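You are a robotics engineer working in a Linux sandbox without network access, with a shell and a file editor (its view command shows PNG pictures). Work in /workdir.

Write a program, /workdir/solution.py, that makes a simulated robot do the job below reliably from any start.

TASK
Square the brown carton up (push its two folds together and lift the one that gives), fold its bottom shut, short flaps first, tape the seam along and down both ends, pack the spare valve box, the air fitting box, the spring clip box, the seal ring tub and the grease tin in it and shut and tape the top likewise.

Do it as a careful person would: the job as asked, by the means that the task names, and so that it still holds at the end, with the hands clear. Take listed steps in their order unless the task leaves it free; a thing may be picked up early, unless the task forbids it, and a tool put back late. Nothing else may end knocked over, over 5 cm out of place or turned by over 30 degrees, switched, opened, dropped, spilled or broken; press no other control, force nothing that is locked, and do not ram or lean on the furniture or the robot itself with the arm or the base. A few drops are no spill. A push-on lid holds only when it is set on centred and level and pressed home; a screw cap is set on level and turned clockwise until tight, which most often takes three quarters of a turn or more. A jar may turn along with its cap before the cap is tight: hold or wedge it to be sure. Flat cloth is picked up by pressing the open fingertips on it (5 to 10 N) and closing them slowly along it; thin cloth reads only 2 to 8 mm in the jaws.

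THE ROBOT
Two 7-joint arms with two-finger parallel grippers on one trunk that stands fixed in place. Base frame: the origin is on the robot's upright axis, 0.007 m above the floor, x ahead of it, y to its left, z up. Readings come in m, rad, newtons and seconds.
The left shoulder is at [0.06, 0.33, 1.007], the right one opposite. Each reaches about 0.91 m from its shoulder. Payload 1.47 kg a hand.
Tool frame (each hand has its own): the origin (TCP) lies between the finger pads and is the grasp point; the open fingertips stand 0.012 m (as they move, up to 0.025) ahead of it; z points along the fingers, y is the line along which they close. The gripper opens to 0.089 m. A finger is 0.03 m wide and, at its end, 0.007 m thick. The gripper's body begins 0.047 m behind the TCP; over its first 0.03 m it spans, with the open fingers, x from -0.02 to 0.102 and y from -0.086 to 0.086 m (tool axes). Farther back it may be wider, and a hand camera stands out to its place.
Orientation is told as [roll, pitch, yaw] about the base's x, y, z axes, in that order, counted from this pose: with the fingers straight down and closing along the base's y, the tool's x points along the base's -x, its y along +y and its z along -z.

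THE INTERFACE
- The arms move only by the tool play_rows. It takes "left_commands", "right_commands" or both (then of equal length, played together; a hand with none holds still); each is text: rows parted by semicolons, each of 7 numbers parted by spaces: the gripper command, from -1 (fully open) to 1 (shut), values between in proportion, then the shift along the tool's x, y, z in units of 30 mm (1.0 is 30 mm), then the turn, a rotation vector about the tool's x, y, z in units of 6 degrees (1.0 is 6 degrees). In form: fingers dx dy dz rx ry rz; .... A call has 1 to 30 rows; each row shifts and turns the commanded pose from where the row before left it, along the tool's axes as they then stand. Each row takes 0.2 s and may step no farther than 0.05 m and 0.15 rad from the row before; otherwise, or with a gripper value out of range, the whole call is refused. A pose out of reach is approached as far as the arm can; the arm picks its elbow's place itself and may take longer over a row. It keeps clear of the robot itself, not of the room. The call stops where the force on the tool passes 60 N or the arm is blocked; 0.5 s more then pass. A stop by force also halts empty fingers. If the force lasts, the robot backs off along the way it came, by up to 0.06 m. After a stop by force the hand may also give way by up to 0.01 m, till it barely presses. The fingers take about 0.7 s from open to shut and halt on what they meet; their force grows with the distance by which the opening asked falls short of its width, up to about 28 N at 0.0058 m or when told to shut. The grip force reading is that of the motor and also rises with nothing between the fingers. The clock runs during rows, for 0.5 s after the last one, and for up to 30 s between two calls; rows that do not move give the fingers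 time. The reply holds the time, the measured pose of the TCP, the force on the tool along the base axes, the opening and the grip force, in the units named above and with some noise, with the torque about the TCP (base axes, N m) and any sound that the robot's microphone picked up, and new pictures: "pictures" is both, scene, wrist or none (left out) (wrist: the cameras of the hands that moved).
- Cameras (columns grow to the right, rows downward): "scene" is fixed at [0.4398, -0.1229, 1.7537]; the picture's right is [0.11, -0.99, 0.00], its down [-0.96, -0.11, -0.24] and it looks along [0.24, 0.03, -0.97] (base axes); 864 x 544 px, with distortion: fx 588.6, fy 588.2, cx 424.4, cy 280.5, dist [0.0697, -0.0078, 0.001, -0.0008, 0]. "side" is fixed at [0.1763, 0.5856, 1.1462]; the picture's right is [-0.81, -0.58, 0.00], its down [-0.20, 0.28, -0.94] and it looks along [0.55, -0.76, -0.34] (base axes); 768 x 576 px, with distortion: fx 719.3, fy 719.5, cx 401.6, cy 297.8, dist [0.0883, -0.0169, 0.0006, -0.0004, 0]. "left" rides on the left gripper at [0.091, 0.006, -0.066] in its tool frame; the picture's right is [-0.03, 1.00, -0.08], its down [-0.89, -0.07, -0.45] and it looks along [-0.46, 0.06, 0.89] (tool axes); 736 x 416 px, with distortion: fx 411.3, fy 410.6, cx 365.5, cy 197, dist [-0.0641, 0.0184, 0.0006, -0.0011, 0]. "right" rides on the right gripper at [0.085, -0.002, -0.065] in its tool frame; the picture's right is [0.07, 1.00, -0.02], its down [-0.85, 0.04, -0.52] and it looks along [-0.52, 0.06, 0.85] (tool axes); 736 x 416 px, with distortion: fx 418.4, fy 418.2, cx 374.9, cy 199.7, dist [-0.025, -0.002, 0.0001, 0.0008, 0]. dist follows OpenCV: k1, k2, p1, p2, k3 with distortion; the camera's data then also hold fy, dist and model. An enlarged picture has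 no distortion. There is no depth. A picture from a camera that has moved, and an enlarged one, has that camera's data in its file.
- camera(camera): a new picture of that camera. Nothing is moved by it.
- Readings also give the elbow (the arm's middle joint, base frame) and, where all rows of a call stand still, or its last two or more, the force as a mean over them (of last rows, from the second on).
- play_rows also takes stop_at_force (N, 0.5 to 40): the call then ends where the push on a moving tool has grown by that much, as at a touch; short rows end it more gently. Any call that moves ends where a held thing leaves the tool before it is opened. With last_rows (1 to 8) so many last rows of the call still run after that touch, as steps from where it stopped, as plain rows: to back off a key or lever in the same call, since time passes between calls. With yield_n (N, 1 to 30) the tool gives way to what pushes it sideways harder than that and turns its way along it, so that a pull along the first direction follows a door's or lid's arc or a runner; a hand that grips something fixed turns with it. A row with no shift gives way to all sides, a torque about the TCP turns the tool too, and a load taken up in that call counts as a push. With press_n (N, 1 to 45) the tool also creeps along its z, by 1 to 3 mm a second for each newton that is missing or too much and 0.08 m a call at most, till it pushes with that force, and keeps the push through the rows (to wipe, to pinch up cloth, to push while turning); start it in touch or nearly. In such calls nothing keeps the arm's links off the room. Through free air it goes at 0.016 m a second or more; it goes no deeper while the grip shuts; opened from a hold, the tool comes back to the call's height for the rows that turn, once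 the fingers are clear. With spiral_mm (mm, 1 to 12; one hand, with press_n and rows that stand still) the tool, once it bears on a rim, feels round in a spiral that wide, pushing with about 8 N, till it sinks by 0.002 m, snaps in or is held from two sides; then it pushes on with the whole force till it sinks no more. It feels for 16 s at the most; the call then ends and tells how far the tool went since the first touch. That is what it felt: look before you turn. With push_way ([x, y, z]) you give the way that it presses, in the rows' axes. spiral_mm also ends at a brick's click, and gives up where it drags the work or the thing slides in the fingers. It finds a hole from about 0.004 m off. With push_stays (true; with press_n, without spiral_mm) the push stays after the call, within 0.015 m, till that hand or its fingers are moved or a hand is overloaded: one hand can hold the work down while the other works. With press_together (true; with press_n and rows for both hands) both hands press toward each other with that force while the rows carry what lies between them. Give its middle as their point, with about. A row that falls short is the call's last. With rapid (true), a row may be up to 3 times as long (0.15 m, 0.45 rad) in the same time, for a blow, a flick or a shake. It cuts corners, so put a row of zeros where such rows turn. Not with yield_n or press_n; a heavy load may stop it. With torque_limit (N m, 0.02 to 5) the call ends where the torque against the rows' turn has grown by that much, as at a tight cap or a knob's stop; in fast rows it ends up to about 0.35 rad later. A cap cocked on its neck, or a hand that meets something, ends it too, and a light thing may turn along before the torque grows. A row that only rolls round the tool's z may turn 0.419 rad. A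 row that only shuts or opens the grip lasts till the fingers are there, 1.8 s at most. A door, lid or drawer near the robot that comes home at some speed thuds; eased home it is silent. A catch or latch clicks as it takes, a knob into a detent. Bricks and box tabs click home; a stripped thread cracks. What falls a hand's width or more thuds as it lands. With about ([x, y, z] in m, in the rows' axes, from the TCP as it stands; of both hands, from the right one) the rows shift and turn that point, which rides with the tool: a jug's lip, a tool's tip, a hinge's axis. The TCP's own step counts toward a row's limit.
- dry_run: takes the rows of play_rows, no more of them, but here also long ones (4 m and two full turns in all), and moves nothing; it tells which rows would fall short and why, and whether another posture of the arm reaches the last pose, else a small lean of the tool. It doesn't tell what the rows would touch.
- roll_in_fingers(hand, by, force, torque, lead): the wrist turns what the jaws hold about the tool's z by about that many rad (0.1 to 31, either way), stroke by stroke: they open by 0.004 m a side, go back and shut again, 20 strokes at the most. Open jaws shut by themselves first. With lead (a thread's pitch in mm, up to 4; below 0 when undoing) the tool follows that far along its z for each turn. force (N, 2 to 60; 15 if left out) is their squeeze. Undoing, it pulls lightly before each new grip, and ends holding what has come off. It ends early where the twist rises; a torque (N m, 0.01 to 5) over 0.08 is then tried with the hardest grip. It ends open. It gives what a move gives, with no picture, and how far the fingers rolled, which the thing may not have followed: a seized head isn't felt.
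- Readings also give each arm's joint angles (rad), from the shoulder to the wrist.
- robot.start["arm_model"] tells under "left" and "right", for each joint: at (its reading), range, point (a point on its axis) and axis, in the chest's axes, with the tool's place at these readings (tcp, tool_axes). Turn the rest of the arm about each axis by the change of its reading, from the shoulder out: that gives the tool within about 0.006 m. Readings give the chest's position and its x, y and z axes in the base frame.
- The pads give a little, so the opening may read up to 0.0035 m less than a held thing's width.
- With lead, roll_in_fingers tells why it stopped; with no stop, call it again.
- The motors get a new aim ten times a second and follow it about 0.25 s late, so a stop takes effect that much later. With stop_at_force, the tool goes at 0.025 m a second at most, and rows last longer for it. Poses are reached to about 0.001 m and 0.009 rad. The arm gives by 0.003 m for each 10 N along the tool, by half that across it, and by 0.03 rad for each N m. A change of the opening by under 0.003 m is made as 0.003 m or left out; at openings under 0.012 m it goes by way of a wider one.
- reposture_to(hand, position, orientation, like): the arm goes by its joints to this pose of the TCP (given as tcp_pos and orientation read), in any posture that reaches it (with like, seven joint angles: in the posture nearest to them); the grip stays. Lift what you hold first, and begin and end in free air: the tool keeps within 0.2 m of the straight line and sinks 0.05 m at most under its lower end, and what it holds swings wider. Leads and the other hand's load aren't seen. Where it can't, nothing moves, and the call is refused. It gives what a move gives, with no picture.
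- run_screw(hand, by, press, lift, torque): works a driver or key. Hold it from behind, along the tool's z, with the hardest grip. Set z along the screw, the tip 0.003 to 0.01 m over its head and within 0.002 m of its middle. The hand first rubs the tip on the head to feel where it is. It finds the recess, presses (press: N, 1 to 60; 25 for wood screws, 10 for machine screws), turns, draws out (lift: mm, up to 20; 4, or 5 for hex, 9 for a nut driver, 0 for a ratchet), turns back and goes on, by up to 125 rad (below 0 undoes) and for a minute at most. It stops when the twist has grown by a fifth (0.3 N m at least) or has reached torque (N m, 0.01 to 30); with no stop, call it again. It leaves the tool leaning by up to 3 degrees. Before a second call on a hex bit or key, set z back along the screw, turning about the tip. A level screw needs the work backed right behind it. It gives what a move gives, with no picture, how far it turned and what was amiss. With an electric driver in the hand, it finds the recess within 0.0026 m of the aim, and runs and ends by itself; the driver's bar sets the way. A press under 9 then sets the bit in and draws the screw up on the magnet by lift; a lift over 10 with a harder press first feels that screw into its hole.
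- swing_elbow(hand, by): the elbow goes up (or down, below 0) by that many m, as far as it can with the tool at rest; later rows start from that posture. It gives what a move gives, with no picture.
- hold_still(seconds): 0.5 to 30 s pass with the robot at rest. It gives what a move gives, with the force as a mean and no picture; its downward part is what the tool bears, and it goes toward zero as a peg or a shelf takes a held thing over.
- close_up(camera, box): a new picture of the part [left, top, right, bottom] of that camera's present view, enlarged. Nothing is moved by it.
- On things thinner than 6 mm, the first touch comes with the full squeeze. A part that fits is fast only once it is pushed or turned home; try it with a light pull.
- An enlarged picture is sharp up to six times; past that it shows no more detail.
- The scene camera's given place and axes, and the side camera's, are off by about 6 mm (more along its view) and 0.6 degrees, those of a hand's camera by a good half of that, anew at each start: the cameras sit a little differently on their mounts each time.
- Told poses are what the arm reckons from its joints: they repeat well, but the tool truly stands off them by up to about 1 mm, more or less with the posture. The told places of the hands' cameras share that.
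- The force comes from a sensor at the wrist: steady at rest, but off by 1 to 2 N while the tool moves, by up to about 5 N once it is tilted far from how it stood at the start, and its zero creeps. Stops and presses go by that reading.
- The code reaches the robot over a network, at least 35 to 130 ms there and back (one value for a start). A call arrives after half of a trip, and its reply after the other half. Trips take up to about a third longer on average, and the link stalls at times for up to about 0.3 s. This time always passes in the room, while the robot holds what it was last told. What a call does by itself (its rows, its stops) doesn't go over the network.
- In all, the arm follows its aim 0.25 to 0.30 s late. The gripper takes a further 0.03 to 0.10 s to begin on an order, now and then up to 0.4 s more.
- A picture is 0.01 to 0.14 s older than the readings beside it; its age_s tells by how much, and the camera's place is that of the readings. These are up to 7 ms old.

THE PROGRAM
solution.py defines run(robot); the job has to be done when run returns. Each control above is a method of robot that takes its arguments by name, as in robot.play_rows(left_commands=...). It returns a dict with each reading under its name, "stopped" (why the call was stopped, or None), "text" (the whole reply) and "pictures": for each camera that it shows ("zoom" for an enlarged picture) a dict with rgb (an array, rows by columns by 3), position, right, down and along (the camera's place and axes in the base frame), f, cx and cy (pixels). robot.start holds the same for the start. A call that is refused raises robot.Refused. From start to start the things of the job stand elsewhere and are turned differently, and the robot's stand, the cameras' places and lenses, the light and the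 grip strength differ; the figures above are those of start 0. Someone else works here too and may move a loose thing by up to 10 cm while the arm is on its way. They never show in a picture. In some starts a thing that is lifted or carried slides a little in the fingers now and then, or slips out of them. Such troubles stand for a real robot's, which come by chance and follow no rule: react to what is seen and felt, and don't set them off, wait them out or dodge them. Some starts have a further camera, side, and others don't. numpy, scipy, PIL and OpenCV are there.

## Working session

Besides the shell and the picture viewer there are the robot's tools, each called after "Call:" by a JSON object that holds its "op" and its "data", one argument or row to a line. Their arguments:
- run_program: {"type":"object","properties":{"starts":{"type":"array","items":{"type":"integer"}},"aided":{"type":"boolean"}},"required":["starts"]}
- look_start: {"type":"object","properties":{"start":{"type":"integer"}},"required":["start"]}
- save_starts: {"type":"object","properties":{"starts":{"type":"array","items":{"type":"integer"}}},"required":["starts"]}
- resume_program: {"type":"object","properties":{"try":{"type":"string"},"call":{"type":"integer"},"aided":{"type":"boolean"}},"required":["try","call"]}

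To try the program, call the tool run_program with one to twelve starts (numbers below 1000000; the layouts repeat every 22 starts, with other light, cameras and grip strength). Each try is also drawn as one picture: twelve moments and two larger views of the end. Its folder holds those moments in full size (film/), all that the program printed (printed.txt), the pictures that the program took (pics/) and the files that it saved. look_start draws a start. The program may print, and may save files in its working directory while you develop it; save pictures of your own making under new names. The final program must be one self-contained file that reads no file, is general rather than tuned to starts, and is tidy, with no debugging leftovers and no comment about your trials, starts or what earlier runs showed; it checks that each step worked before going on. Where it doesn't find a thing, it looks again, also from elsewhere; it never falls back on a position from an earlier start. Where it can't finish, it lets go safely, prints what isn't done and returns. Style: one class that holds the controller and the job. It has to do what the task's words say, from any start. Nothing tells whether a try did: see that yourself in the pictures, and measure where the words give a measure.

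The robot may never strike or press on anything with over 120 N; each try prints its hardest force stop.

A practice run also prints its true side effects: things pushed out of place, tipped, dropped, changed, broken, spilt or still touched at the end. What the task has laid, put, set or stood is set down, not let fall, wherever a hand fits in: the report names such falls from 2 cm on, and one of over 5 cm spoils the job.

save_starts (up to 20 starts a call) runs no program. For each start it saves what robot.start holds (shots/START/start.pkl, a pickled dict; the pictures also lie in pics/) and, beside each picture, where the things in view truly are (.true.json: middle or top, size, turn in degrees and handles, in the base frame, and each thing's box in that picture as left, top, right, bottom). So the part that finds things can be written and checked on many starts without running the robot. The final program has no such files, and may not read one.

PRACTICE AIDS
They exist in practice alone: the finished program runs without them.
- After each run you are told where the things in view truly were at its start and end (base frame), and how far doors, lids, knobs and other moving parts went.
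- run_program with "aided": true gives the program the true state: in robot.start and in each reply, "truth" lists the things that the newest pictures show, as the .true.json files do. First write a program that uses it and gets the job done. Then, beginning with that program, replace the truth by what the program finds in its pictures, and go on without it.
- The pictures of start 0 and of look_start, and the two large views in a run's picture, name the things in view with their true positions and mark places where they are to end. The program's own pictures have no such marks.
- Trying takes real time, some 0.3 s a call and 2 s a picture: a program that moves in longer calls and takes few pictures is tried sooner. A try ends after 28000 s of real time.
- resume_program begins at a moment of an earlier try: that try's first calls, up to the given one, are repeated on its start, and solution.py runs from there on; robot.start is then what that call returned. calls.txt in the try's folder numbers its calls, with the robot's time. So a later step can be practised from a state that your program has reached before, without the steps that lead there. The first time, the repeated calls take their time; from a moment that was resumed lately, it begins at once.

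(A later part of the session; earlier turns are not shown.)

```bash
cd /workdir; sed -n 265,580p src/d_job.py
```

```text
        points = np.vstack([hand_points(pose, opening), hand_points(pose, 0.4 * opening)])
        return min(distance_to(dict(foot=origin + axes @ [x, y, 0], heading=heading_of(axes[:, 0]),
                                    size=(length, width, 0.04), round=length == width), points).min()
                   for x, y, length, width in GUN_PARTS)

    def plan_clasp(self):
        """How far off its middle each hand reaches its fold of the flat carton and keeps clear of the gun, or None."""
        choices = []
        for across in itertools.product((0, -0.04, 0.04, -0.07, 0.07, -0.1, 0.1), repeat=2):
            poses = self.at_folds(2, -16, across)
            room = self.room_by_gun(poses[1], 0.055)
            if np.ptp(across) < 0.15 and room > 0.003 and all(map(self.within_reach, HANDS, poses)):
                choices.append((min(room, 0.009) - 0.001 * (np.abs(across).sum() + 2 * np.ptp(across)), across))
        return max(choices)[1] if choices else None

    def nudge_sleeve(self):
        """Slides the flat carton away from the gun: by its right fold if the shut fingers fit in, else by its face."""
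        fold = -HALF_LENGTH - 2 * HALF_WIDTH
        places = [(fold - 0.015, across) for across in sorted(np.linspace(-0.12, 0.12, 13), key=abs)]
        choices = [*itertools.product((0.012, 0.003), places), (0, (fold + 0.12, 0))]
        for (room, place), pitch in itertools.product(choices, (0, 15, 30, 45)):
            pose = touching(self.at(*place, 0.002), Z, tool(self.heading - 90, pitch))
            if self.within_reach("right", shifted(pose, 0.09 * Z)) and self.room_by_gun(pose, 0) > room:
                self.drag("right", pose, 0.045 * level(self.heading), opening=0)
                return
        raise RuntimeError("the flat carton cannot be reached")

    def open_sleeve(self):
        """Slides the flat carton to the spot; if it has the folds by their middle, it pushes them and lifts the right one."""
        self.look_for_gun()
        across = self.plan_clasp()
        if across is None:
            self.nudge_sleeve()
            return
        beside = self.at_folds(2, -16, across)
        for hand, pose in zip(HANDS[::-1], beside[::-1]):
            self.travel(hand, shifted(pose, 0.09 * Z - 0.02 * X))
            self.opening[hand] = 0.055
        self.move_pairs([[shifted(pose, height * Z) for pose in beside] for height in (0.08, 0.065)], speed=0.1)
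        if not self.move_pairs([[shifted(pose, 0.002 * Z) for pose in beside]], stop_at_force=4):
            self.move_pairs([self.at_folds(2, force, across) for force in (-8, 7)], speed=0.025)
            self.foot, self.heading = self.spot, ACROSS
            self.move_pairs([self.at_folds(2, 7, across)], speed=0.06, spin=10)
            if any(across):
                self.move_pairs([self.at_folds(2, -10, across)], speed=0.05)
            else:
                self.move_pairs([self.at_folds(2, 24)], speed=0.025)
                arc = [(5, 24), (10, 18), (20, 10), (30, 6), (45, 4), (60, 3), (75, 2), (90, 1), (100, 1)]
                self.move_pairs([self.at_folds(*step) for step in arc], speed=0.045)
                self.move_pairs([self.at_folds(angle, -4) for angle in (85, 70, 55, 40)] + [self.at_folds(25, -25)], speed=0.1)
        self.move(**{hand: shifted(self.aim[hand], 0.15 * Z + side * 0.03 * level(self.heading) - 0.02 * X)
                     for hand, side in zip(HANDS, (1, -1))})

    def set_creases(self):
        """Pins the half open carton by a flap and folds it well past square, so that it springs back to square."""
        away, edge = level(self.heading - 90), np.array([-0.015, 0, 0.0215])
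        pin = placed(self.at(-0.02, -0.121, 0), tool(self.heading - 180, 0, 55))
        self.travel("left", shifted(pin, 0.11 * Z - 0.09 * away), POSTURE_PIN)
        self.opening.update(left=0, right=0.055)
        self.move(left=[shifted(pin, 0.018 * Z - 0.03 * away), shifted(pin, 0.018 * Z)], speed=0.1)
        self.move(left=shifted(pin, -0.003 * Z), speed=0.03)

        def on_fold(angle, gap=0.003):
            point = self.at(-HALF_LENGTH - gap - 2 * HALF_WIDTH * cos(angle), 0, 2 * HALF_WIDTH * sin(angle) - 0.012)
            return placed(point, tool(self.heading - 180, -20), edge)

        def on_wall(angle, gap=BOARD):
            point = self.at(-HALF_LENGTH - 0.158 * cos(angle) - gap * sin(angle), 0,
                            BOARD + 0.158 * sin(angle) - gap * cos(angle))
            return placed(point, tool(self.heading - 180, -np.clip(110 - angle, 0, 20)), edge)

        self.travel("right", shifted(on_fold(16, 0.02), 0.15 * Z))
        self.move(right=on_fold(16, 0.02))
        self.move(right=[on_fold(angle) for angle in (20, 35, 50, 70, 85)]
                  + [on_wall(angle) for angle in (95, 105, 120, 135)], speed=0.07)
        self.call("hold_still", seconds=14)
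        self.move(right=[on_wall(angle, 0.008) for angle in (120, 100, 80, 65)], speed=0.08)
        self.shift("right", 0.12 * Z)
        self.shift("left", 0.022 * Z, -0.06 * away, 0.2 * Z + 0.15 * Y)

    # ------------------------------------------------------------------------------------------ turning it about

    def clasp(self, point, heading, pitch, inward, gap):
        """The poses of both hands with their fingertips a gap away from the carton's end walls."""
        return [touching(point + side * (HALF_LENGTH + BOARD + gap) * level(heading), side * level(heading),
                         tool(heading - 90, pitch) @ turn(X, -side * inward)) for side in (1, -1)]

    def tip_over(self, *rests):
        """Tips the carton away from the robot between both hands, a quarter turn for each rest that is given."""
        def hands(foot, heading, height, tipped, gap):
            offset = turn(level(heading), tipped) @ (0.03 * Z - 0.03 * level(heading - 90))
            return self.clasp(foot + height * Z + offset, heading, 75 - tipped, 65, gap)

        for hand, pose in zip(HANDS, hands(self.foot, self.heading, 0.21, 0, 0.06)):
            self.travel(hand, pose, POSTURE_TIP[hand])
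            self.opening[hand] = 0
        for middle in rests:
            here = (self.foot, self.heading)
            self.move_pairs([hands(*here, 0.19, 0, 0.05), hands(*here, self.middle, 0, 0.04)], speed=0.1)
            before = self.force("left") - self.force("right")
            self.move_pairs([hands(*here, self.middle, 0, -0.007)], speed=0.05)
            if (self.force("left") - self.force("right") - before) @ level(self.heading) < 5:
                raise RuntimeError("the carton was not felt between the hands")
            self.move_pairs([hands(self.foot + part * (self.spot - self.foot),
                                   self.heading + part * (ACROSS - self.heading), 0.19, 90 * part, -0.007)
                             for part in np.linspace(0, 1, 7)] + [hands(self.spot, ACROSS, middle + 0.012, 90, -0.007)],
                            speed=0.15, spin=35)
            self.foot, self.heading, self.middle = self.spot, ACROSS, middle
            self.move_pairs([hands(self.spot, ACROSS, middle - 0.002, 90, -0.007)], speed=0.03)
            self.move_pairs([hands(self.spot, ACROSS, middle, 90, 0.03)], speed=0.06)
            self.move_pairs([hands(self.spot, ACROSS, 0.21, tipped, 0.06) for tipped in (90, 45, 0)])
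        self.move_pairs([hands(self.spot, ACROSS, 0.3, 0, 0.08)])

    def turn_askew(self):
        """Turns the open carton on the spot, by its near long flap."""
        def pinch(part):
            heading = self.heading + part * (ASKEW - self.heading)
            point = self.foot + part * (self.spot - self.foot) - (HALF_WIDTH + BOARD / 2) * level(heading - 90)
            return point + (self.middle + HALF_HEIGHT + 0.07) * Z, tool(heading - 180)

        for _ in range(4):
            self.look_at_carton(shut=False)
            if np.linalg.norm(self.foot - self.spot) < 0.02 and abs(self.heading - ASKEW) < 5:
                return
            self.travel("right", shifted(pinch(0), 0.09 * Z))
            self.fingers("right", 0.06)
            self.move(right=pinch(0), speed=0.1)
            self.fingers("right", 0)
            lag = 0.045 * level(ASKEW) * (self.middle == ON_FLAPS)  # with no bottom yet, its far wall trails
            self.move(right=[shifted(pinch(part), part * lag) for part in np.linspace(0, 1, 7)] + [pinch(1)],
                      speed=0.05, spin=30)
            self.fingers("right", 0.04)
            self.shift("right", 0.09 * Z)
            self.foot, self.heading = self.spot, ASKEW
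        raise RuntimeError("the carton could not be turned")

    def turn_shut(self, goal):
        """Turns the carton on the spot to a heading, between both hands, once its flaps are folded."""
        def hands(part, gap, lift=0):
            heading = self.heading + part * (goal - self.heading)
            point = self.foot + part * (self.spot - self.foot) - 0.02 * level(heading - 90)
            return self.clasp(point + (self.middle + HALF_HEIGHT - 0.012 + lift) * Z, heading, 40, 0, gap)

        if np.linalg.norm(self.foot - self.spot) < 0.03 and abs(self.heading - goal) < 8:
            return
        for hand, pose in zip(HANDS[::-1], hands(0, 0.022, 0.07)[::-1]):
            self.travel(hand, pose)
            self.opening[hand] = 0
        self.move_pairs([hands(0, 0.022, 0.04), hands(0, 0.022), hands(0, -0.001)], speed=0.04)
        self.move_pairs([hands(part, -0.001) for part in np.linspace(0, 1, 11)], speed=0.1, spin=25)
        self.move_pairs([hands(1, 0.025)], speed=0.05)
        self.move_pairs([hands(1, 0.06, 0.1)])
        self.foot, self.heading = self.spot, goal
        self.look_at_carton(shut=True)

    def stand_bottom_up(self):
        if self.middle == ON_SIDE:
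            self.square_up()
            self.tip_over(ON_FLAPS)
        self.turn_askew()

    def stand_upright(self):
        if self.middle == ON_FLAPS:
            self.look_at_carton(shut=True)
            self.turn_shut(ACROSS)
            self.tip_over(ON_SIDE, ON_BOTTOM)
        elif self.middle == ON_SIDE:
            self.look_at_sleeve()
            self.tip_over(ON_BOTTOM)
        self.turn_askew()

    # ------------------------------------------------------------------------------------------ folding the flaps

    def on_short_flap(self, end, angle, radius, across):
        """A point on the outside of the near (1) or far (-1) short flap, and the normal there."""
        out = end * level(self.heading)
        normal = cos(angle) * out + sin(angle) * Z
        hinge = self.at(end * (HALF_LENGTH + BOARD / 2), across, self.middle + HALF_HEIGHT - SHORT_DROP)
        return hinge + radius * (cos(angle) * Z - sin(angle) * out) + BOARD / 2 * normal, normal

    def on_long_flap(self, hand, angle, inset=None, gap=0):
        """The pose of a hand on its long flap: on the edge, firmly enough to lead it by friction, or inset from it."""
        if hand == "left":
            side, along, rotation = 1, 0.07, tool(self.heading - 90, 0, -20)
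        else:
            side, along, rotation = -1, -0.03, tool(self.heading + 90, -22)
        radius = FLAP - (inset or np.interp(angle, [0, 30, 60, 90], [0.0095, 0.0055, 0.0025, 0.0005]))
        across = HALF_WIDTH + BOARD / 2 + (BOARD / 2 + gap) * cos(angle) - radius * sin(angle)
        height = self.middle + HALF_HEIGHT + radius * cos(angle) + (BOARD / 2 + gap) * sin(angle)
        return placed(self.at(along, side * across, height), rotation)

    def fold_shut(self):
        """Folds the four flaps that stand up. It ends with the left hand pressing on the seam."""
        def near_flap(angle, gap=0):
            point, normal = self.on_short_flap(1, angle, np.interp(angle, [20, 55], [0.068, 0.045]), -0.027)
            return touching(point + gap * normal, normal, tool(self.heading - 180, 50))

        def far_flap(angle, gap=0):
            point, normal = self.on_short_flap(-1, angle, np.interp(angle, [0, 90], [0.062, 0.076]), -0.036)
            rotation = tool(self.heading + 90, -12, np.interp(angle, [0, 48], [18, 0]))
            return placed(point + gap * normal, rotation, np.array([0.0135, -0.046, 0.012]))

        # Both short flaps go down together; the open right hand then spans the gap and holds the two.
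        self.travel("right", shifted(far_flap(0, 0.024), 0.08 * Z))
        self.fingers("right", OPEN)
        self.travel("left", shifted(near_flap(0, 0.016), 0.07 * Z))
        self.fingers("left", 0)
        self.move(left=near_flap(0, 0.016), right=far_flap(0, 0.024), speed=0.1)
        angles = [(0, 0), (15, 15), (32, 28), (50, 38), (68, 48), (85, 60), (100, 75), (100, 90)]
        self.move_pairs([(near_flap(near), far_flap(far)) for near, far in angles]
                        + [(near_flap(100), far_flap(90, -0.011))], speed=0.05)
        self.shift("left", 0.03 * Z + 0.02 * level(self.heading), 0.12 * Z + 0.04 * level(self.heading))

        # Half folded, the left long flap keeps the short ones down, and the right hand is free for its own.
        self.move(left=shifted(self.on_long_flap("left", 0), 0.04 * Z))
        self.move(left=[self.on_long_flap("left", angle) for angle in (0, 5, 15, 30, 40, 50)], speed=0.045)
        self.shift("right", -0.12 * self.aim["right"][1][:, 2], speed=0.12)
        self.opening["right"] = 0
        self.move(right=shifted(self.on_long_flap("right", 0), 0.03 * Z), speed=0.05)
        self.move(right=[self.on_long_flap("right", angle) for angle in (0, 5, 15, 30, 45, 60, 75, 84, 70, 55)],
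                  speed=0.045)
        self.close_seam()

    def shut_long_flaps(self):
        """Shuts the long flaps anew, which have been folded before."""
        for hand in HANDS[::-1]:
            self.travel(hand, shifted(self.on_long_flap(hand, 10, 0.01, 0.01), 0.05 * Z))
            self.opening[hand] = 0
            self.move(**{hand: [self.on_long_flap(hand, angle, 0.01, 0.005) for angle in (10, 30, 50)]}, speed=0.06)
        self.close_seam()

    def close_seam(self):
        """Shuts the right long flap by its face, which leaves the seam free for the left hand and its flap."""
        self.move(right=[self.on_long_flap("right", *step) for step in
                         ((48, 0.028, 0.006), (62, 0.03, 0.002), (76, 0.032), (90, 0.032))], speed=0.045)
        if self.move(left=[self.on_long_flap("left", angle) for angle in (60, 75, 90)], stop_at_force=18):
            raise RuntimeError("a long flap jammed")
        self.shift("left", -0.007 * Z, speed=0.04)
        self.shift("right", 0.03 * Z, 0.1 * Z + 0.1 * level(self.heading + 90))
        self.hold_seam()

    def hold_seam(self):
        """Makes the left hand press firmly on the shut flaps; a stop of either arm takes that pressure off."""
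        self.shift("left", (self.force("left")[2] - 20) / STIFFNESS * Z, speed=0.04)
        proud = self.pose("left")[0][2] - self.on_long_flap("left", 90)[0][2]
        if not -0.007 < proud < 0.008:
            raise RuntimeError("the flaps are not shut flat")
        self.seam_held = True

    # ---------------------------------------------------------------------------------------------------- taping

    def holding_gun(self, gun):
        """The pose of the right hand that gives the gun a pose."""
        position, rotation = self.gun_in_hand
        return gun[0] + gun[1] @ position, gun[1] @ rotation

    def roller_at(self, along, height, slope, across=0):
        """The pose that puts the roller at a point by the seam, with the handle rising at a slope along it."""
        back = cos(slope) * level(self.heading) + sin(slope) * Z
        side = level(self.heading + 90)
        point = self.at(along, across, self.middle + HALF_HEIGHT + BOARD / 2 + height)
        return self.holding_gun((point, np.column_stack([-back, np.cross(back, side), side])))

    def carrying_pose(self):
        return np.array([0.6, -0.5, self.table + 0.27]), tool(-20, 40)

    def take_gun(self):
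        """Takes up the gun by its handle, after bringing it to lie so that this can be done."""
        self.gun_in_hand = grip_on_gun()
        for _ in range(10):
            self.look_for_gun()
            origin, axes = self.gun
            if np.any(distance_to(self.standing_carton(), [origin, origin + axes @ GUN_END]) < (0.07, 0.15)):
                self.fetch_gun()
            elif axes[2, 2] < 0 or axes[:, 0] @ level(self.bearing("right", origin + axes @ GUN_GRIP)) < -0.25:
                self.right_gun()
            elif not self.within_reach("right", shifted(self.holding_gun(self.gun), 0.05 * Z)):
                self.pull_gun()
            elif self.look_closely_at_gun():
                grip = self.holding_gun(self.gun)
                if self.grip_handle(grip):
                    self.gun_as_gripped = self.find_gun_in_hand(self.picture("right", open_hand=False))
                    if self.gun_as_gripped is not None:
                        self.holding["right"] = True
                        self.shift("right", 0.06 * Z, speed=0.05)
                        self.move(right=[shifted(grip, 0.12 * Z - 0.05 * X), self.carrying_pose()])
                        return
                self.leave_handle()
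        raise RuntimeError("the tape gun could not be taken up")

    def grip_handle(self, pose):
        """Lowers the right fingers round the gun's handle and shuts them; returns whether they have it."""
        self.opening["right"] = 0.05
        self.move(right=shifted(pose, 0.045 * Z), speed=0.1)
        self.move(right=pose, stop_at_force=4)
        if np.linalg.norm(self.pose("right")[0] - pose[0]) > 0.005:
            return False
        self.fingers("right", 0)
        return self.has_hold("right")

    def leave_handle(self):
        self.holding["right"] = False
        self.fingers("right", 0.05)
        self.shift("right", 0.05 * Z, 0.08 * Z - 0.04 * X)

    def measure_gun_in_hand(self):
        slip = self.find_gun_in_hand(self.picture("right", open_hand=False))
        if slip is None:
            raise RuntimeError("the tape gun sits askew in the fingers")
        self.gun_in_hand = grip_on_gun(*(slip - self.gun_as_gripped))

    def pull_gun(self):
        """Slides the gun nearer: by its handle if it lies crosswise, which turns it too, or else by its roll."""
        origin, axes = self.gun
        outward = level(self.bearing("right", origin + axes @ GUN_HUB))
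        crosswise = outward @ axes[:, 1]
```

```bash
cd /workdir; cat dev/tr.sh; dev/tr.sh 205 237 054_start139 | cut -c1-230; cat dev/g3.py
```

```text
#!/bin/bash
# tr.sh from to [run]: trace lines without joints
cd /workdir; d=$(ls -d runs/${3}* | sort -V | tail -1); awk -v a=$1 -v b=$2 '$1>=a && $1<=b' $d/trace.txt | sed 's/ q\[[^]]*\]//g; s/travel:[0-9]*</T</; s/; the commanded pose is now the measured one//; s/<[a-z_]*:[0-9]*<[a-z_]*:[0-9]*//' | cut -c1-200
205 381 look_for_gun:795 right
206 383 fingers:481 l p[563 -56 975] F[-1.9 2.4 17.1] o0.0/23 r p[520 -470 1270] F[-2.3 -0.8 1.6] o19.5/0 
207 385 T l p[563 -56 975] F[-2.3 2.3 17.4] o0.0/23 r p[826 -303 931] F[-1.4 -0.3 0.9] o19.5/0 
208 387 drag:528 l p[563 -56 975] F[-2.0 2.5 17.0] o0.0/22 r p[827 -302 902] F[-1.6 -0.9 1.2] o19.5/0 
209 391 drag:529 l p[563 -56 976] F[-1.9 2.5 17.0] o0.0/22 r p[827 -302 842] F[-1.6 -0.2 1.0] o19.5/0 
210 394 drag:533 l p[563 -56 975] F[-2.0 2.7 17.2] o0.0/22 r p[733 -407 842] F[-1.3 -0.6 1.0] o19.5/0 
211 395 drag:534 l p[563 -56 975] F[-1.5 2.2 16.8] o0.0/23 r p[733 -406 941] F[-2.0 -0.4 0.4] o19.5/0 
212 397 T l p[563 -56 976] F[-1.9 2.9 17.1] o0.0/23 r p[520 -470 1270] F[-2.0 -1.0 2.2] o19.5/0 
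213 398 fingers:481 l p[563 -56 975] F[-1.9 2.5 17.0] o0.0/23 r p[520 -470 1270] F[-2.1 -1.3 1.8] o89.0/0 
214 398 look_for_gun:795 right
215 400 fingers:481 l p[563 -56 976] F[-1.7 2.5 17.1] o0.0/22 r p[520 -470 1271] F[-2.4 -1.1 1.7] o19.5/0 
216 403 T l p[563 -56 975] F[-1.9 2.8 17.2] o0.0/22 r p[794 -442 932] F[-1.2 -0.5 0.8] o19.5/0 
217 405 drag:528 l p[563 -56 976] F[-1.8 2.5 17.0] o0.0/23 r p[794 -440 900] F[-1.5 -0.6 1.0] o19.5/0 
218 408 drag:529 r p[794 -440 846] F[-1.2 -1.1 2.1] o19.5/0  TOUCH
219 410 drag:532 r p[797 -442 846] F[-4.9 -1.3 17.4] o19.8/1 
220 412 drag:533 r p[680 -508 845] F[2.3 0.6 16.9] o20.5/2 
221 414 drag:534 r p[673 -508 929] F[-1.0 -0.7 0.6] o19.5/0 
222 417 T r p[521 -470 1270] F[-2.2 -1.0 1.5] o19.5/0 
223 419 fingers:481 r p[520 -471 1270] F[-2.8 -1.2 1.7] o88.3/0 
224 419 look_for_gun:795 right
225 422 T r p[716 -412 894] F[-0.1 -0.2 0.3] o88.3/0 
226 424 grip_handle:1375 r p[716 -411 837] F[-0.5 -0.5 0.2] o50.6/0 
227 426 grip_handle:1376 r p[715 -411 792] F[-0.3 -0.1 0.5] o50.6/0 
228 428 fingers:481 r p[716 -410 792] F[0.1 -0.3 1.4] o22.1/28 
229 435 right_gun:1433 r p[570 -448 1083] F[-1.7 -0.6 -2.9] o22.1/28 
230 442 right_gun:1435 r p[494 -500 839] F[-2.2 -0.6 -2.8] o22.1/28 
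231 443 right_gun:1435 r p[488 -500 821] F[-2.5 -0.8 -2.9] o22.1/28 
232 445 right_gun:1438 r p[489 -500 794] F[-2.3 -1.0 -2.7] o22.1/28 
233 447 fingers:481 r p[488 -500 794] F[-2.4 -1.0 1.8] o49.6/0 heard: thud, thud, thud
234 449 leave_handle:1385 r p[448 -500 925] F[-2.1 -0.7 1.6] o49.6/0 
235 451 T r p[520 -470 1270] F[-2.2 -1.2 1.9] o49.6/0 
236 452 fingers:481 r p[520 -470 1270] F[-1.9 -0.4 1.4] o89.0/0 
237 452 look_for_gun:795 right


_lay=Dev.lay_strip
def lay(s):
    s.drops=getattr(s,'drops',0)+1
    if s.drops>5: return _lay(s)
    rg=np.random.default_rng(int(s.table*1e6)+s.drops)
    qa=np.array(s.now['right_joint angles']); qb=s.inverse('right',s.roller_at(-0.16, 0.02, 81, -0.14), POSTURE_TAPE)
    t=rg.uniform(.45,1); q=qa+t*(qb-qa); s.reposture('right',s.forward('right',q)[0],q); s.log('DROP',round(t,2))
    s.holding['right']=False; s.fingers('right',.06); s.call('hold_still',seconds=1); s.robot.camera(camera='scene'); s.let_go('right')
    s.look_at_seam(); s.take_gun(); s.lay_strip()
Dev.lay_strip=lay
_rg=Dev.right_gun
def rg(s): s.log('RIGHT'); _rg(s)
Dev.right_gun=rg
_pg=Dev.pull_gun
def pg(s,**k): s.log('PULL'); _pg(s,**k)
Dev.pull_gun=pg
```

```bash
cd /workdir; ls runs/054_start139 | head -30; ls runs/054_start139/film; cat dev/pp.py; for s in 145 147; do echo "=== $s"; sed -n '/STEP 4/,$p' runs/054_start$s/log.txt | grep -v "carton \|inhand" | cut -c1-160 | head -70; done
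```

```text
calls.txt
film
film.png
log.txt
p0004.pkl
p0006.pkl
p0008.pkl
p0010.pkl
p0012.pkl
p0014.pkl
p0016.pkl
p0018.pkl
p0020.pkl
p0022.pkl
p0024.pkl
p0026.pkl
p0028.pkl
p0030.pkl
p0032.pkl
p0034.pkl
p0036.pkl
p0037.pkl
p0039.pkl
p0044.pkl
p0047.pkl
p0049.pkl
p0060.pkl
p0062.pkl
p0073.pkl
p0075.pkl
00_0s.png
01_26s.png
02_62s.png
03_88s.png
04_128s.png
05_161s.png
06_237s.png
07_294s.png
08_394s.png
09_462s.png
10_505s.png
11_510s.png
"""pp.py run cols width call... : montage of the pictures of these calls"""
import sys,pickle,glob,cv2,numpy as np
def getp(f):
    d=pickle.load(open(f,'rb')); d['pic']['rgb']=cv2.imdecode(d['pic']['rgb'],1); d['file']=f; return d
def montage(ims,cols,w,out='/workdir/v/a.png'):
    ims=[cv2.resize(i,(w,int(i.shape[0]*w/i.shape[1])),interpolation=cv2.INTER_AREA) for i in ims]; h=max(i.shape[0] for i in ims)
    M=np.zeros((h*((len(ims)+cols-1)//cols),w*cols,3),np.uint8)
    for k,i in enumerate(ims): M[k//cols*h:k//cols*h+i.shape[0],k%cols*w:k%cols*w+w]=i if i.ndim==3 else i[...,None]
    cv2.imwrite(out,M[:,:,::-1])
if __name__=='__main__':
    fs=[f for d in sorted(glob.glob('/workdir/runs/%s*'%sys.argv[1])) for f in sorted(glob.glob(d+'/p[0-9]*.pkl'))]; ims=[]
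    for f in fs:
        if any((a.isdigit() and int(a)==int(f[-8:-4])) or (not a.isdigit() and a in pickle.load(open(f,'rb'))['where']) for a in sys.argv[4:]):
            im=getp(f)['pic']['rgb']; cv2.putText(im,f.split('/')[-2][9:]+':'+f[-8:-4],(5,25),0,.8,(0,0,255),2); ims.append(im)
    montage(ims,int(sys.argv[2]),int(sys.argv[3]))
=== 145
STEP 4 tape_seam call 194 t 371
  199 gun ('[660 -686]', -28, 1)
  201 gun ('[655 -684]', -27, 1)
  208 DROP 0.78
  217 gun ('[715 -493]', 134, -1)
  217 RIGHT
  230 gun ('[650 -484]', 0, 1)
  232 gun ('[649 -483]', 0, 1)
  239 DROP 0.66
  249 gun ('[816 -341]', -144, -1)
  249 RIGHT
  259 gun ('[725 -433]', -144, -1)
  259 RIGHT
  272 gun ('[647 -485]', 0, 1)
  274 gun ('[646 -483]', 1, 1)
  281 DROP 0.9
  290 gun ('[861 -329]', 136, 1)
  290 RIGHT
  299 gun ('[777 -418]', 160, 1)
  299 RIGHT
  308 gun ('[678 -502]', 168, 1)
  308 RIGHT
  317 gun ('[676 -501]', 168, 1)
  317 RIGHT
  326 gun ('[674 -501]', 168, 1)
  326 RIGHT
  335 gun ('[670 -501]', 168, 1)
  335 RIGHT
  344 gun ('[667 -500]', 168, 1)
  344 RIGHT
  353 gun ('[666 -500]', 168, 1)
  353 RIGHT
  367 gun ('[677 -604]', 90, 1)
  367 RIGHT
  376 gun ('[675 -602]', 89, 1)
  376 RIGHT
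! 382 the tape gun could not be taken up take_gun:1370<lay:1765<lay:1765
  391 gun ('[675 -602]', 89, 1)
  391 RIGHT
  400 gun ('[674 -600]', 89, 1)
  400 RIGHT
  409 gun ('[672 -599]', 88, 1)
  409 RIGHT
  418 gun ('[672 -599]', 88, 1)
  418 RIGHT
  427 gun ('[671 -598]', 87, 1)
  427 RIGHT
  436 gun ('[670 -597]', 87, 1)
  436 RIGHT
  445 gun ('[669 -596]', 87, 1)
  445 RIGHT
  454 gun ('[668 -596]', 87, 1)
  454 RIGHT
  463 gun ('[667 -595]', 86, 1)
  463 RIGHT
  472 gun ('[666 -594]', 86, 1)
  472 RIGHT
! 478 the tape gun could not be taken up take_gun:1370<tape_seam:1538
  487 gun ('[665 -594]', 85, 1)
  487 RIGHT
  496 gun ('[664 -593]', 85, 1)
  496 RIGHT
  505 gun ('[663 -591]', 85, 1)
  505 RIGHT
  514 gun ('[662 -591]', 84, 1)
  514 RIGHT
  523 gun ('[662 -591]', 84, 1)
  523 RIGHT
  537 gun ('[847 -975]', 160, -1)
  537 RIGHT
=== 147
STEP 4 tape_seam call 170 t 318
  175 gun ('[779 -515]', -23, 1)
  177 gun ('[779 -516]', -23, 1)
  184 DROP 0.91
  193 gun ('[844 -312]', 120, 1)
  193 RIGHT
  202 gun ('[760 -403]', 133, 1)
  211 gun ('[703 -499]', 169, 1)
  211 RIGHT
  220 gun ('[701 -499]', 169, 1)
  220 RIGHT
  229 gun ('[698 -499]', 169, 1)
  229 RIGHT
  238 gun ('[696 -498]', 169, 1)
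  238 RIGHT
  247 gun ('[694 -498]', 169, 1)
  247 RIGHT
  256 gun ('[694 -496]', 169, 1)
  256 RIGHT
  265 gun ('[692 -496]', 170, 1)
  265 RIGHT
  274 gun ('[689 -497]', 170, 1)
  274 RIGHT
! 280 the tape gun could not be taken up take_gun:1370<lay:1765<tape_seam:1539
  289 gun ('[687 -497]', 170, 1)
  289 RIGHT
  298 gun ('[686 -496]', 170, 1)
  298 RIGHT
  307 gun ('[683 -495]', 170, 1)
  307 RIGHT
  316 gun ('[681 -496]', 170, 1)
  316 RIGHT
  325 gun ('[679 -496]', 170, 1)
  325 RIGHT
  334 gun ('[676 -493]', 170, 1)
  334 RIGHT
  343 gun ('[672 -494]', 170, 1)
  343 RIGHT
  352 gun ('[675 -494]', 170, 1)
  352 RIGHT
  361 gun ('[672 -494]', 170, 1)
  361 RIGHT
  370 gun ('[670 -494]', 170, 1)
  370 RIGHT
! 376 the tape gun could not be taken up take_gun:1370<tape_seam:1538
  385 gun ('[667 -494]', 170, 1)
  385 RIGHT
  399 gun None
  401 gun None
  403 gun None
  405 gun None
  407 gun None
! 407 the tape gun was not found look_for_gun:799<take_gun:1352<tape_seam:1538
  413 gun None
  415 gun None
  417 gun None
  419 gun None
  421 gun ('[615 -556]', -31, -1)
  421 RIGHT
  430 gun None
  432 gun None
  434 gun None
  436 gun None
  438 gun None
! 438 the tape gun was not found look_for_gun:799<take_gun:1352<tape_seam:1538
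Stopped: the tape gun was not found. Not done: tape the bottom; stand it upright; pack the items; fold the top shut; tape the top; put the tape gun back
```

```bash
cd /workdir; sed -n 1,110p src/a_head.py
```

```text
"""Squares up a carton, shuts and tapes its bottom, packs five items, and shuts and tapes its top.

Lengths are in metres and angles in degrees. A pose is a pair: position and rotation matrix. A heading is a
level direction, counted from the base's x axis.
"""
import itertools

import cv2
import numpy as np
from scipy.optimize import least_squares
from scipy.spatial import KDTree
from scipy.spatial.transform import Rotation

X, Y, Z = np.eye(3)
DOWN = np.diag([-1.0, 1.0, -1.0])
RING = np.array([(np.cos(angle), np.sin(angle), 0) for angle in np.arange(48) * np.pi / 24])
HANDS = ("left", "right")

# The robot.
OPEN = 0.0888
STIFFNESS = 1150.0  # N/m at the tool
TIP = np.array([0, 0, 0.024])  # the end of the shut fingers, in the tool frame
LENS = np.array([0.088, 0, -0.066])
PITCHES = (10, 25, 40)  # at which the left hand can take an item from the table
POSTURE_PIN = [0.19, 0.87, 1.08, 1.91, -1.95, 1.31, 0.54]
POSTURE_TAPE = [-0.73, 0.6, 0.9, 1.3, 0.46, 1.1, 1.87]
POSTURE_TIP = {"left": [0.45, 0.46, -0.33, 2.03, 2.11, 1.19, -2.25],
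               "right": [0.16, 0.8, -0.72, 1.69, 1.83, 1.86, -2.08]}

# The carton: half its inside length and width, its board and flaps, and the height of its walls' middle
# over the table in each of the three ways in which it rests.
HALF_LENGTH, HALF_WIDTH, BOARD, FLAP = 0.12, 0.085, 0.0036, 0.086
HALF_HEIGHT = 0.0505  # from the walls' middle to the hinge of a long flap
SHORT_DROP = 0.004  # how much lower the short flaps are hinged
ON_SIDE, ON_FLAPS, ON_BOTTOM = 0.0886, 0.1365, 0.0525
ACROSS, ASKEW = 90, 150  # headings of its length: for work from both ends, and for folding, packing and taping

# The tape gun's frame: the origin is the roller's middle, x points from the handle toward the roller, and z is
# up while the gun lies on its side.
GUN_HALF_WIDTH = 0.029
GUN_GRIP, GUN_PITCH = np.array([-0.190, 0.033, 0.002]), 38
GUN_MIDDLE, GUN_END = np.array([-0.1415, 0.0505, 0]), np.array([-0.272, 0.033, 0])
GUN_HUB, HUB_RADIUS, ROLL_RADIUS = np.array([-0.105, 0.0595, 0.029]), 0.0352, 0.053
GUN_HANDLE, HANDLE_SIZE = np.array([-0.229, 0.033, 0]), (0.132, 0.02, 0.028)
GUN_PARTS = (-0.105, 0.06, 0.11, 0.11), (-0.15, 0.033, 0.3, 0.022), (-0.08, 0.012, 0.19, 0.05)  # x, y, length, width
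ROLLER = 0.0115
GUN_GIVE = 0.0014  # m/N by which the wrist gives to a push on the roller square to the handle

# Colours: a range of hues and the least saturation, in a picture that is balanced to show the table white.
BROWN, RED = ((15, 45), 0.22), ((-45, 15), 0.18)
YELLOW, GREEN, BLUE = ((37, 85), 0.15), ((100, 195), 0.11), ((200, 250), 0.25)
GUN_REDS = [((-45, hue), 0.18) for hue in (11, 16, 21)]  # where its red ends and its tape's brown begins is in doubt

# The items in the order of packing. size: usual length, width and height. slot: where it is set down, along and
# across the carton. turn, pitch: how the hand stands there. lead: how far ahead of its middle it is gripped.
# sweep: how far along and at what pitch the fingers then push it over to the wall, where they do not fit when open.
ITEMS = {
    "spare valve box": dict(size=(0.095, 0.046, 0.038), round=False, colour=BLUE,
                            slot=(0.059, -0.002), turn=0, pitch=4, lead=0.018, sweep=(0.059, -2)),
    "spring clip box": dict(size=(0.080, 0.044, 0.030), round=False, colour=GREEN,
                            slot=(-0.047, -0.002), turn=0, pitch=18, lead=-0.018, sweep=(-0.049, 22)),
    "seal ring tub": dict(size=(0.050, 0.050, 0.040), round=True, colour=None,
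                          slot=(0.011, 0.007), turn=47, pitch=19, lead=0, sweep=None),
    "air fitting box": dict(size=(0.075, 0.050, 0.034), round=False, colour=YELLOW,
                            slot=(-0.064, 0.032), turn=34, pitch=30, lead=-0.012, sweep=None),
    "grease tin": dict(size=(0.052, 0.052, 0.032), round=True, colour=RED,
                       slot=(0.074, 0.015), turn=-33, pitch=-14, lead=0, sweep=None),
}


def unit(vector):
    return np.asarray(vector, float) / np.linalg.norm(vector)


def sin(angle):
    return np.sin(np.radians(angle))


def cos(angle):
    return np.cos(np.radians(angle))


def wrap(angle):
    return (angle + 180) % 360 - 180


def level(heading):
    return np.array([cos(heading), sin(heading), 0])


def heading_of(vector):
    return np.degrees(np.arctan2(vector[1], vector[0]))


def turn(axis, angle):
    return Rotation.from_rotvec(unit(axis) * np.radians(angle)).as_matrix()


def tool(heading, pitch=0, roll=0):
    """Fingers down and the camera toward heading; pitch swings the fingers that way, roll to the left of it."""
    return turn(Z, heading) @ turn(X, roll) @ turn(Y, -pitch) @ np.diag([1.0, -1.0, -1.0])


def placed(point, rotation, spot=TIP):
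    """The pose that brings a spot of the tool to a point."""
    return point - rotation @ spot, rotation


def shifted(pose, by):
    return pose[0] + by, pose[1]
```

```bash
cd /workdir; cat src/b_ctl.py; dev/tr.sh 308 318 054_start145 | sed 's/l p\[[^r]* r p/r p/'
```

```text
class CartonPacker:
    """The controller and the job. A step that cannot be done raises RuntimeError."""

    def __init__(self, robot):
        self.robot = robot
        self.now = robot.start
        self.arms = {hand: self.read_arm(hand) for hand in HANDS}
        self.aim = {hand: self.pose(hand) for hand in HANDS}
        self.opening = {hand: self.now[hand + "_opening"] for hand in HANDS}
        self.holding = {hand: False for hand in HANDS}
        self.sounds = []
        self.whites = {}  # the table's colour in each camera
        self.mounts = {hand: np.zeros(6) for hand in HANDS}  # the shift and turn by which each camera is off
        self.table = 0.76  # its height: a guess for the first look, then felt
        self.edges = []  # its front and left edge, each as an inward normal and a distance
        self.spot = np.array([0.63, -0.15, self.table])  # where on it the carton is worked on
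        self.foot, self.heading, self.middle = None, ACROSS, ON_SIDE  # how the carton rests
        self.seam_held = False  # whether the left hand keeps the flaps down
        self.items = {}  # those that are on the table
        self.packed = []
        self.gun = None  # the tape gun's pose on the table
        self.gun_home = None
        self.gun_in_hand = grip_on_gun()
        self.gun_as_gripped = None  # the slip that the camera tells while there is none
        self.gun_weight = None  # the force that the wrist reads while the gun touches nothing

    # ------------------------------------------------------------------------------------------------ kinematics

    def read_arm(self, hand):
        start = self.robot.start
        model = start["arm_model"][hand]
        axes, origin = np.array(start["chest axes"]), np.array(start["chest position"])
        return dict(at=np.array(model["at"]), range=np.array(model["range"]).T,
                    points=np.array(model["point"]) @ axes + origin,
                    axes=np.array([unit(axis) for axis in np.array(model["axis"]) @ axes]),
                    tcp=np.array(model["tcp"]) @ axes + origin,
                    rotation=Rotation.from_matrix((np.array(model["tool_axes"]) @ axes).T).as_matrix())

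    def forward(self, hand, joints):
        """The tool's pose at these joint angles, and the Jacobian."""
        arm = self.arms[hand]
        turns = Rotation.from_rotvec(arm["axes"] * (joints - arm["at"])[:, None]).as_matrix()
        rotation, shift = np.eye(3), np.zeros(3)
        points, axes = np.empty((7, 3)), np.empty((7, 3))
        for i in range(7):
            points[i], axes[i] = rotation @ arm["points"][i] + shift, rotation @ arm["axes"][i]
            rotation = rotation @ turns[i]
            shift = points[i] - rotation @ arm["points"][i]
        tcp = rotation @ arm["tcp"] + shift
        return (tcp, rotation @ arm["rotation"]), np.vstack([np.cross(axes, tcp - points).T, 0.3 * axes.T])

    def inverse(self, hand, pose, like=None):
        """Joint angles for a pose, near a posture; by default the one with the elbow up."""
        if like is None:
            side = 1 if hand == "left" else -1
            bearing = self.bearing(hand, pose[0])
            roll = wrap(heading_of(pose[1][:, 0]) - bearing)
            like = [-side * np.radians(bearing), 0.4, 0, 1.5, 0, 1.0, side * np.radians(roll)]
        joints = np.array(like, float)
        low, high = self.arms[hand]["range"]
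        for _ in range(200):
            (tcp, rotation), jacobian = self.forward(hand, joints)
            error = np.append(pose[0] - tcp, 0.3 * Rotation.from_matrix(pose[1] @ rotation.T).as_rotvec())
            size = np.linalg.norm(error)
            if size < 3e-4:
                return joints
            step = jacobian.T @ np.linalg.solve(jacobian @ jacobian.T + (1e-5 + 0.02 * size) * np.eye(6), error)
            joints = np.clip(joints + step * min(1, 0.4 / np.abs(step).max()), low + 0.02, high - 0.02)
        raise RuntimeError(f"the {hand} arm does not reach {np.round(pose[0], 3)}")

    def bearing(self, hand, point):
        return heading_of(point - self.arms[hand]["points"][0])

    def within_reach(self, hand, pose):
        """Whether the wrist is near enough to the shoulder in this pose."""
        along = pose[1][:, 2]
        wrist = pose[0] - 0.247 * along - self.arms[hand]["points"][0]
        return np.linalg.norm(wrist - 0.076 * unit(wrist - along * (wrist @ along))) < 0.632

    # ---------------------------------------------------------------------------------------------------- motion

    def call(self, control, **arguments):
        """Uses one of the robot's controls, takes in its reply, and checks that nothing held is lost."""
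        reply = getattr(self.robot, control)(**arguments)
        if "left_tcp_pos" in reply:
            self.now = reply
        if reply.get("stopped") or "out of reach" in reply["text"]:
            self.aim = {hand: self.pose(hand) for hand in HANDS}
        for line in reply["text"].splitlines():
            if line.startswith("heard:"):
                self.sounds += [sound.strip() for sound in line[6:].split(",")]
        for hand in HANDS:
            if self.holding[hand] and not self.has_hold(hand):
                self.holding[hand] = False
                self.aim[hand] = self.pose(hand)
                raise RuntimeError(f"what the {hand} hand held has slipped out")
        return reply

    def pose(self, hand):
        rotation = Rotation.from_euler("xyz", self.now[hand + "_orientation"]).as_matrix() @ DOWN
        return np.array(self.now[hand + "_tcp_pos"]), rotation

    def force(self, hand):
        return np.array(self.now[hand + "_wrist_force"])

    def has_hold(self, hand):
        return self.now[hand + "_opening"] > 0.004 and self.now[hand + "_finger_force"] > 1.5

    def move(self, speed=0.2, spin=40, **ways):
        """Takes the hands named (left=, right=) through a pose or a list of poses, in step.

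        With stop_at_force, it returns whether a touch ended the move.
        """
        options = {key: ways.pop(key) for key in list(ways) if key not in HANDS}
        ways = {hand: [way] if isinstance(way, tuple) else way for hand, way in ways.items()}
        steps, last = [], {hand: self.aim[hand] for hand in ways}
        for poses in zip(*ways.values()):
            goal = dict(zip(ways, poses))
            shifts = {hand: goal[hand][0] - last[hand][0] for hand in ways}
            turns = {hand: Rotation.from_matrix(last[hand][1].T @ goal[hand][1]).as_rotvec() for hand in ways}
            seconds = max(max(np.linalg.norm(shifts[hand]) / speed, np.degrees(np.linalg.norm(turns[hand])) / spin)
                          for hand in ways)
            for part in np.linspace(0, 1, int(seconds / 0.2) + 2)[1:]:
                steps.append({hand: (last[hand][0] + part * shifts[hand],
                                     last[hand][1] @ Rotation.from_rotvec(part * turns[hand]).as_matrix())
                              for hand in ways})
            last = goal
        for first in range(0, len(steps), 30):
            chunk = steps[first:first + 30]
            commands = {hand + "_commands": ";".join(self.row(hand, step[hand]) for step in chunk) for hand in ways}
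            reply = self.call("play_rows", **commands, **options)
            if "out of reach" in reply["text"]:
                raise RuntimeError("a pose was out of reach")
            if not reply["stopped"]:
                continue
            if "left the tool" not in reply["stopped"]:
                if "stop_at_force" in options:
                    return True
                raise RuntimeError("a move was stopped: " + reply["stopped"])
            done = np.argmin([sum(np.linalg.norm(step[hand][0] - self.aim[hand][0])
                                  + 0.1 * np.linalg.norm(step[hand][1] - self.aim[hand][1]) for hand in ways)
                              for step in chunk])
            rest = {hand: [step[hand] for step in steps[first + done:]] for hand in ways}
            return self.move(speed, spin, **rest, **options)
        return False

    def row(self, hand, pose):
        """The row that takes a hand on from its aim to a pose, which becomes its aim."""
        position, rotation = self.aim[hand]
        self.aim[hand] = pose
        numbers = [np.clip(1 - 2 * self.opening[hand] / OPEN, -1, 1), *(rotation.T @ (pose[0] - position) / 0.03),
                   *(Rotation.from_matrix(rotation.T @ pose[1]).as_rotvec(degrees=True) / 6)]
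        return " ".join(f"{number:.5f}" for number in numbers)

    def move_pairs(self, pairs, **options):
        return self.move(left=[pair[0] for pair in pairs], right=[pair[1] for pair in pairs], **options)

    def shift(self, hand, *steps, **options):
        """Moves a hand by one vector after another."""
        return self.move(**{hand: [shifted(self.aim[hand], by) for by in np.cumsum(steps, axis=0)]}, **options)

    def fingers(self, hand, opening):
        self.opening[hand] = opening
        self.move(**{hand: self.aim[hand]})

    def travel(self, hand, pose, like=None):
        """Takes an arm through free air to a pose, in a chosen posture."""
        if all(np.allclose(new, old, atol=0.01) for new, old in zip(pose, self.aim[hand])):
            return
        goal = self.inverse(hand, pose, like)
        for parts in (1, 3, 8):
            start = np.array(self.now[hand + "_joint angles"])
            try:
                for part in range(1, parts + 1):
                    joints = start + (goal - start) * part / parts
                    self.reposture(hand, pose if part == parts else self.forward(hand, joints)[0], joints)
                return
            except self.robot.Refused:
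                continue
        raise RuntimeError(f"the {hand} arm found no way to {np.round(pose[0], 3)}")

    def reposture(self, hand, pose, joints):
        for _ in range(3):
            reply = self.call("reposture_to", hand=hand, position=pose[0].tolist(), like=joints.tolist(),
                              orientation=Rotation.from_matrix(pose[1] @ DOWN).as_euler("xyz").tolist())
            self.aim[hand] = self.pose(hand)
            if not reply["stopped"]:
                return
            if "left the tool" not in reply["stopped"]:
                break
        raise RuntimeError("a move was stopped: " + reply["stopped"])

    def rest(self, hand):
        self.travel(hand, resting(hand))

    def hooking(self, hand, top, to_edge, way, *obstacles):
        """The pose from which to drag a thing by a vector: behind its edge or, if that is too far off, on its top."""
        for behind, twist, pitch in itertools.product((True, False), (0, 25, 50, 75), (20, 35, 45, 52, 58)):
            heading = self.bearing(hand, top) + twist
            offset = to_edge + 0.009 + 0.016 * abs(sin(heading - heading_of(way)))
            pose = touching(top - (offset * unit(way) + 0.007 * Z if behind else 0.01 * Z), Z, tool(heading, pitch))
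            points = np.vstack([hand_points(shifted(pose, part * way), 0.02) for part in (0, 0.5, 1)])
            if self.within_reach(hand, pose) and all(distance_to(thing, points).min() > 0.01 for thing in obstacles):
                return pose
        raise RuntimeError("a thing lies where the fingers cannot get at it")

    def drag(self, hand, pose, way, opening=0.02, press=20):
        """Lowers the fingers to a pose and slides a thing by a vector; if they land on it, they press on it."""
        self.fingers(hand, opening)
        self.travel(hand, shifted(pose, 0.09 * Z))
        self.move(**{hand: shifted(pose, 0.06 * Z)}, speed=0.05)
        if self.move(**{hand: pose}, stop_at_force=3):
            if self.pose(hand)[0][2] - pose[0][2] > 0.028:
                raise RuntimeError("something is in the fingers' way")
            self.shift(hand, -press / STIFFNESS * Z, speed=0.04)
        self.shift(hand, way + 0.009 * unit(way), speed=0.07)
        self.shift(hand, 0.1 * Z)
308 582 look_for_gun:795 right
309 588 T r p[809 -513 890] F[-0.1 -0.3 0.3] o88.8/0 
310 589 grip_handle:1375 r p[809 -512 835] F[-0.2 -0.4 0.3] o49.9/0 
311 592 grip_handle:1376 r p[809 -512 799] F[-0.1 -0.5 0.6] o49.9/0  TOUCH
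312 593 right_gun:1438 r p[810 -512 798] F[1.1 -0.6 4.6] o49.9/0 
313 594 fingers:481 r p[810 -512 797] F[1.1 -0.6 4.6] o49.9/0 
314 595 leave_handle:1385 r p[768 -511 920] F[-0.1 -0.3 -0.2] o49.9/0 
315 600 T r p[520 -470 1270] F[-0.3 -0.5 0.3] o49.9/0 
316 601 fingers:481 r p[520 -470 1270] F[-0.1 -0.7 0.1] o88.8/0 
317 601 look_for_gun:795 right
318 606 T r p[807 -512 889] F[-0.1 -0.3 0.3] o88.8/0 
```

```bash
cd /workdir; python3 dev/pp.py 054_start145 2 600 299 308 367 376; echo ok
```

```text
ok
```

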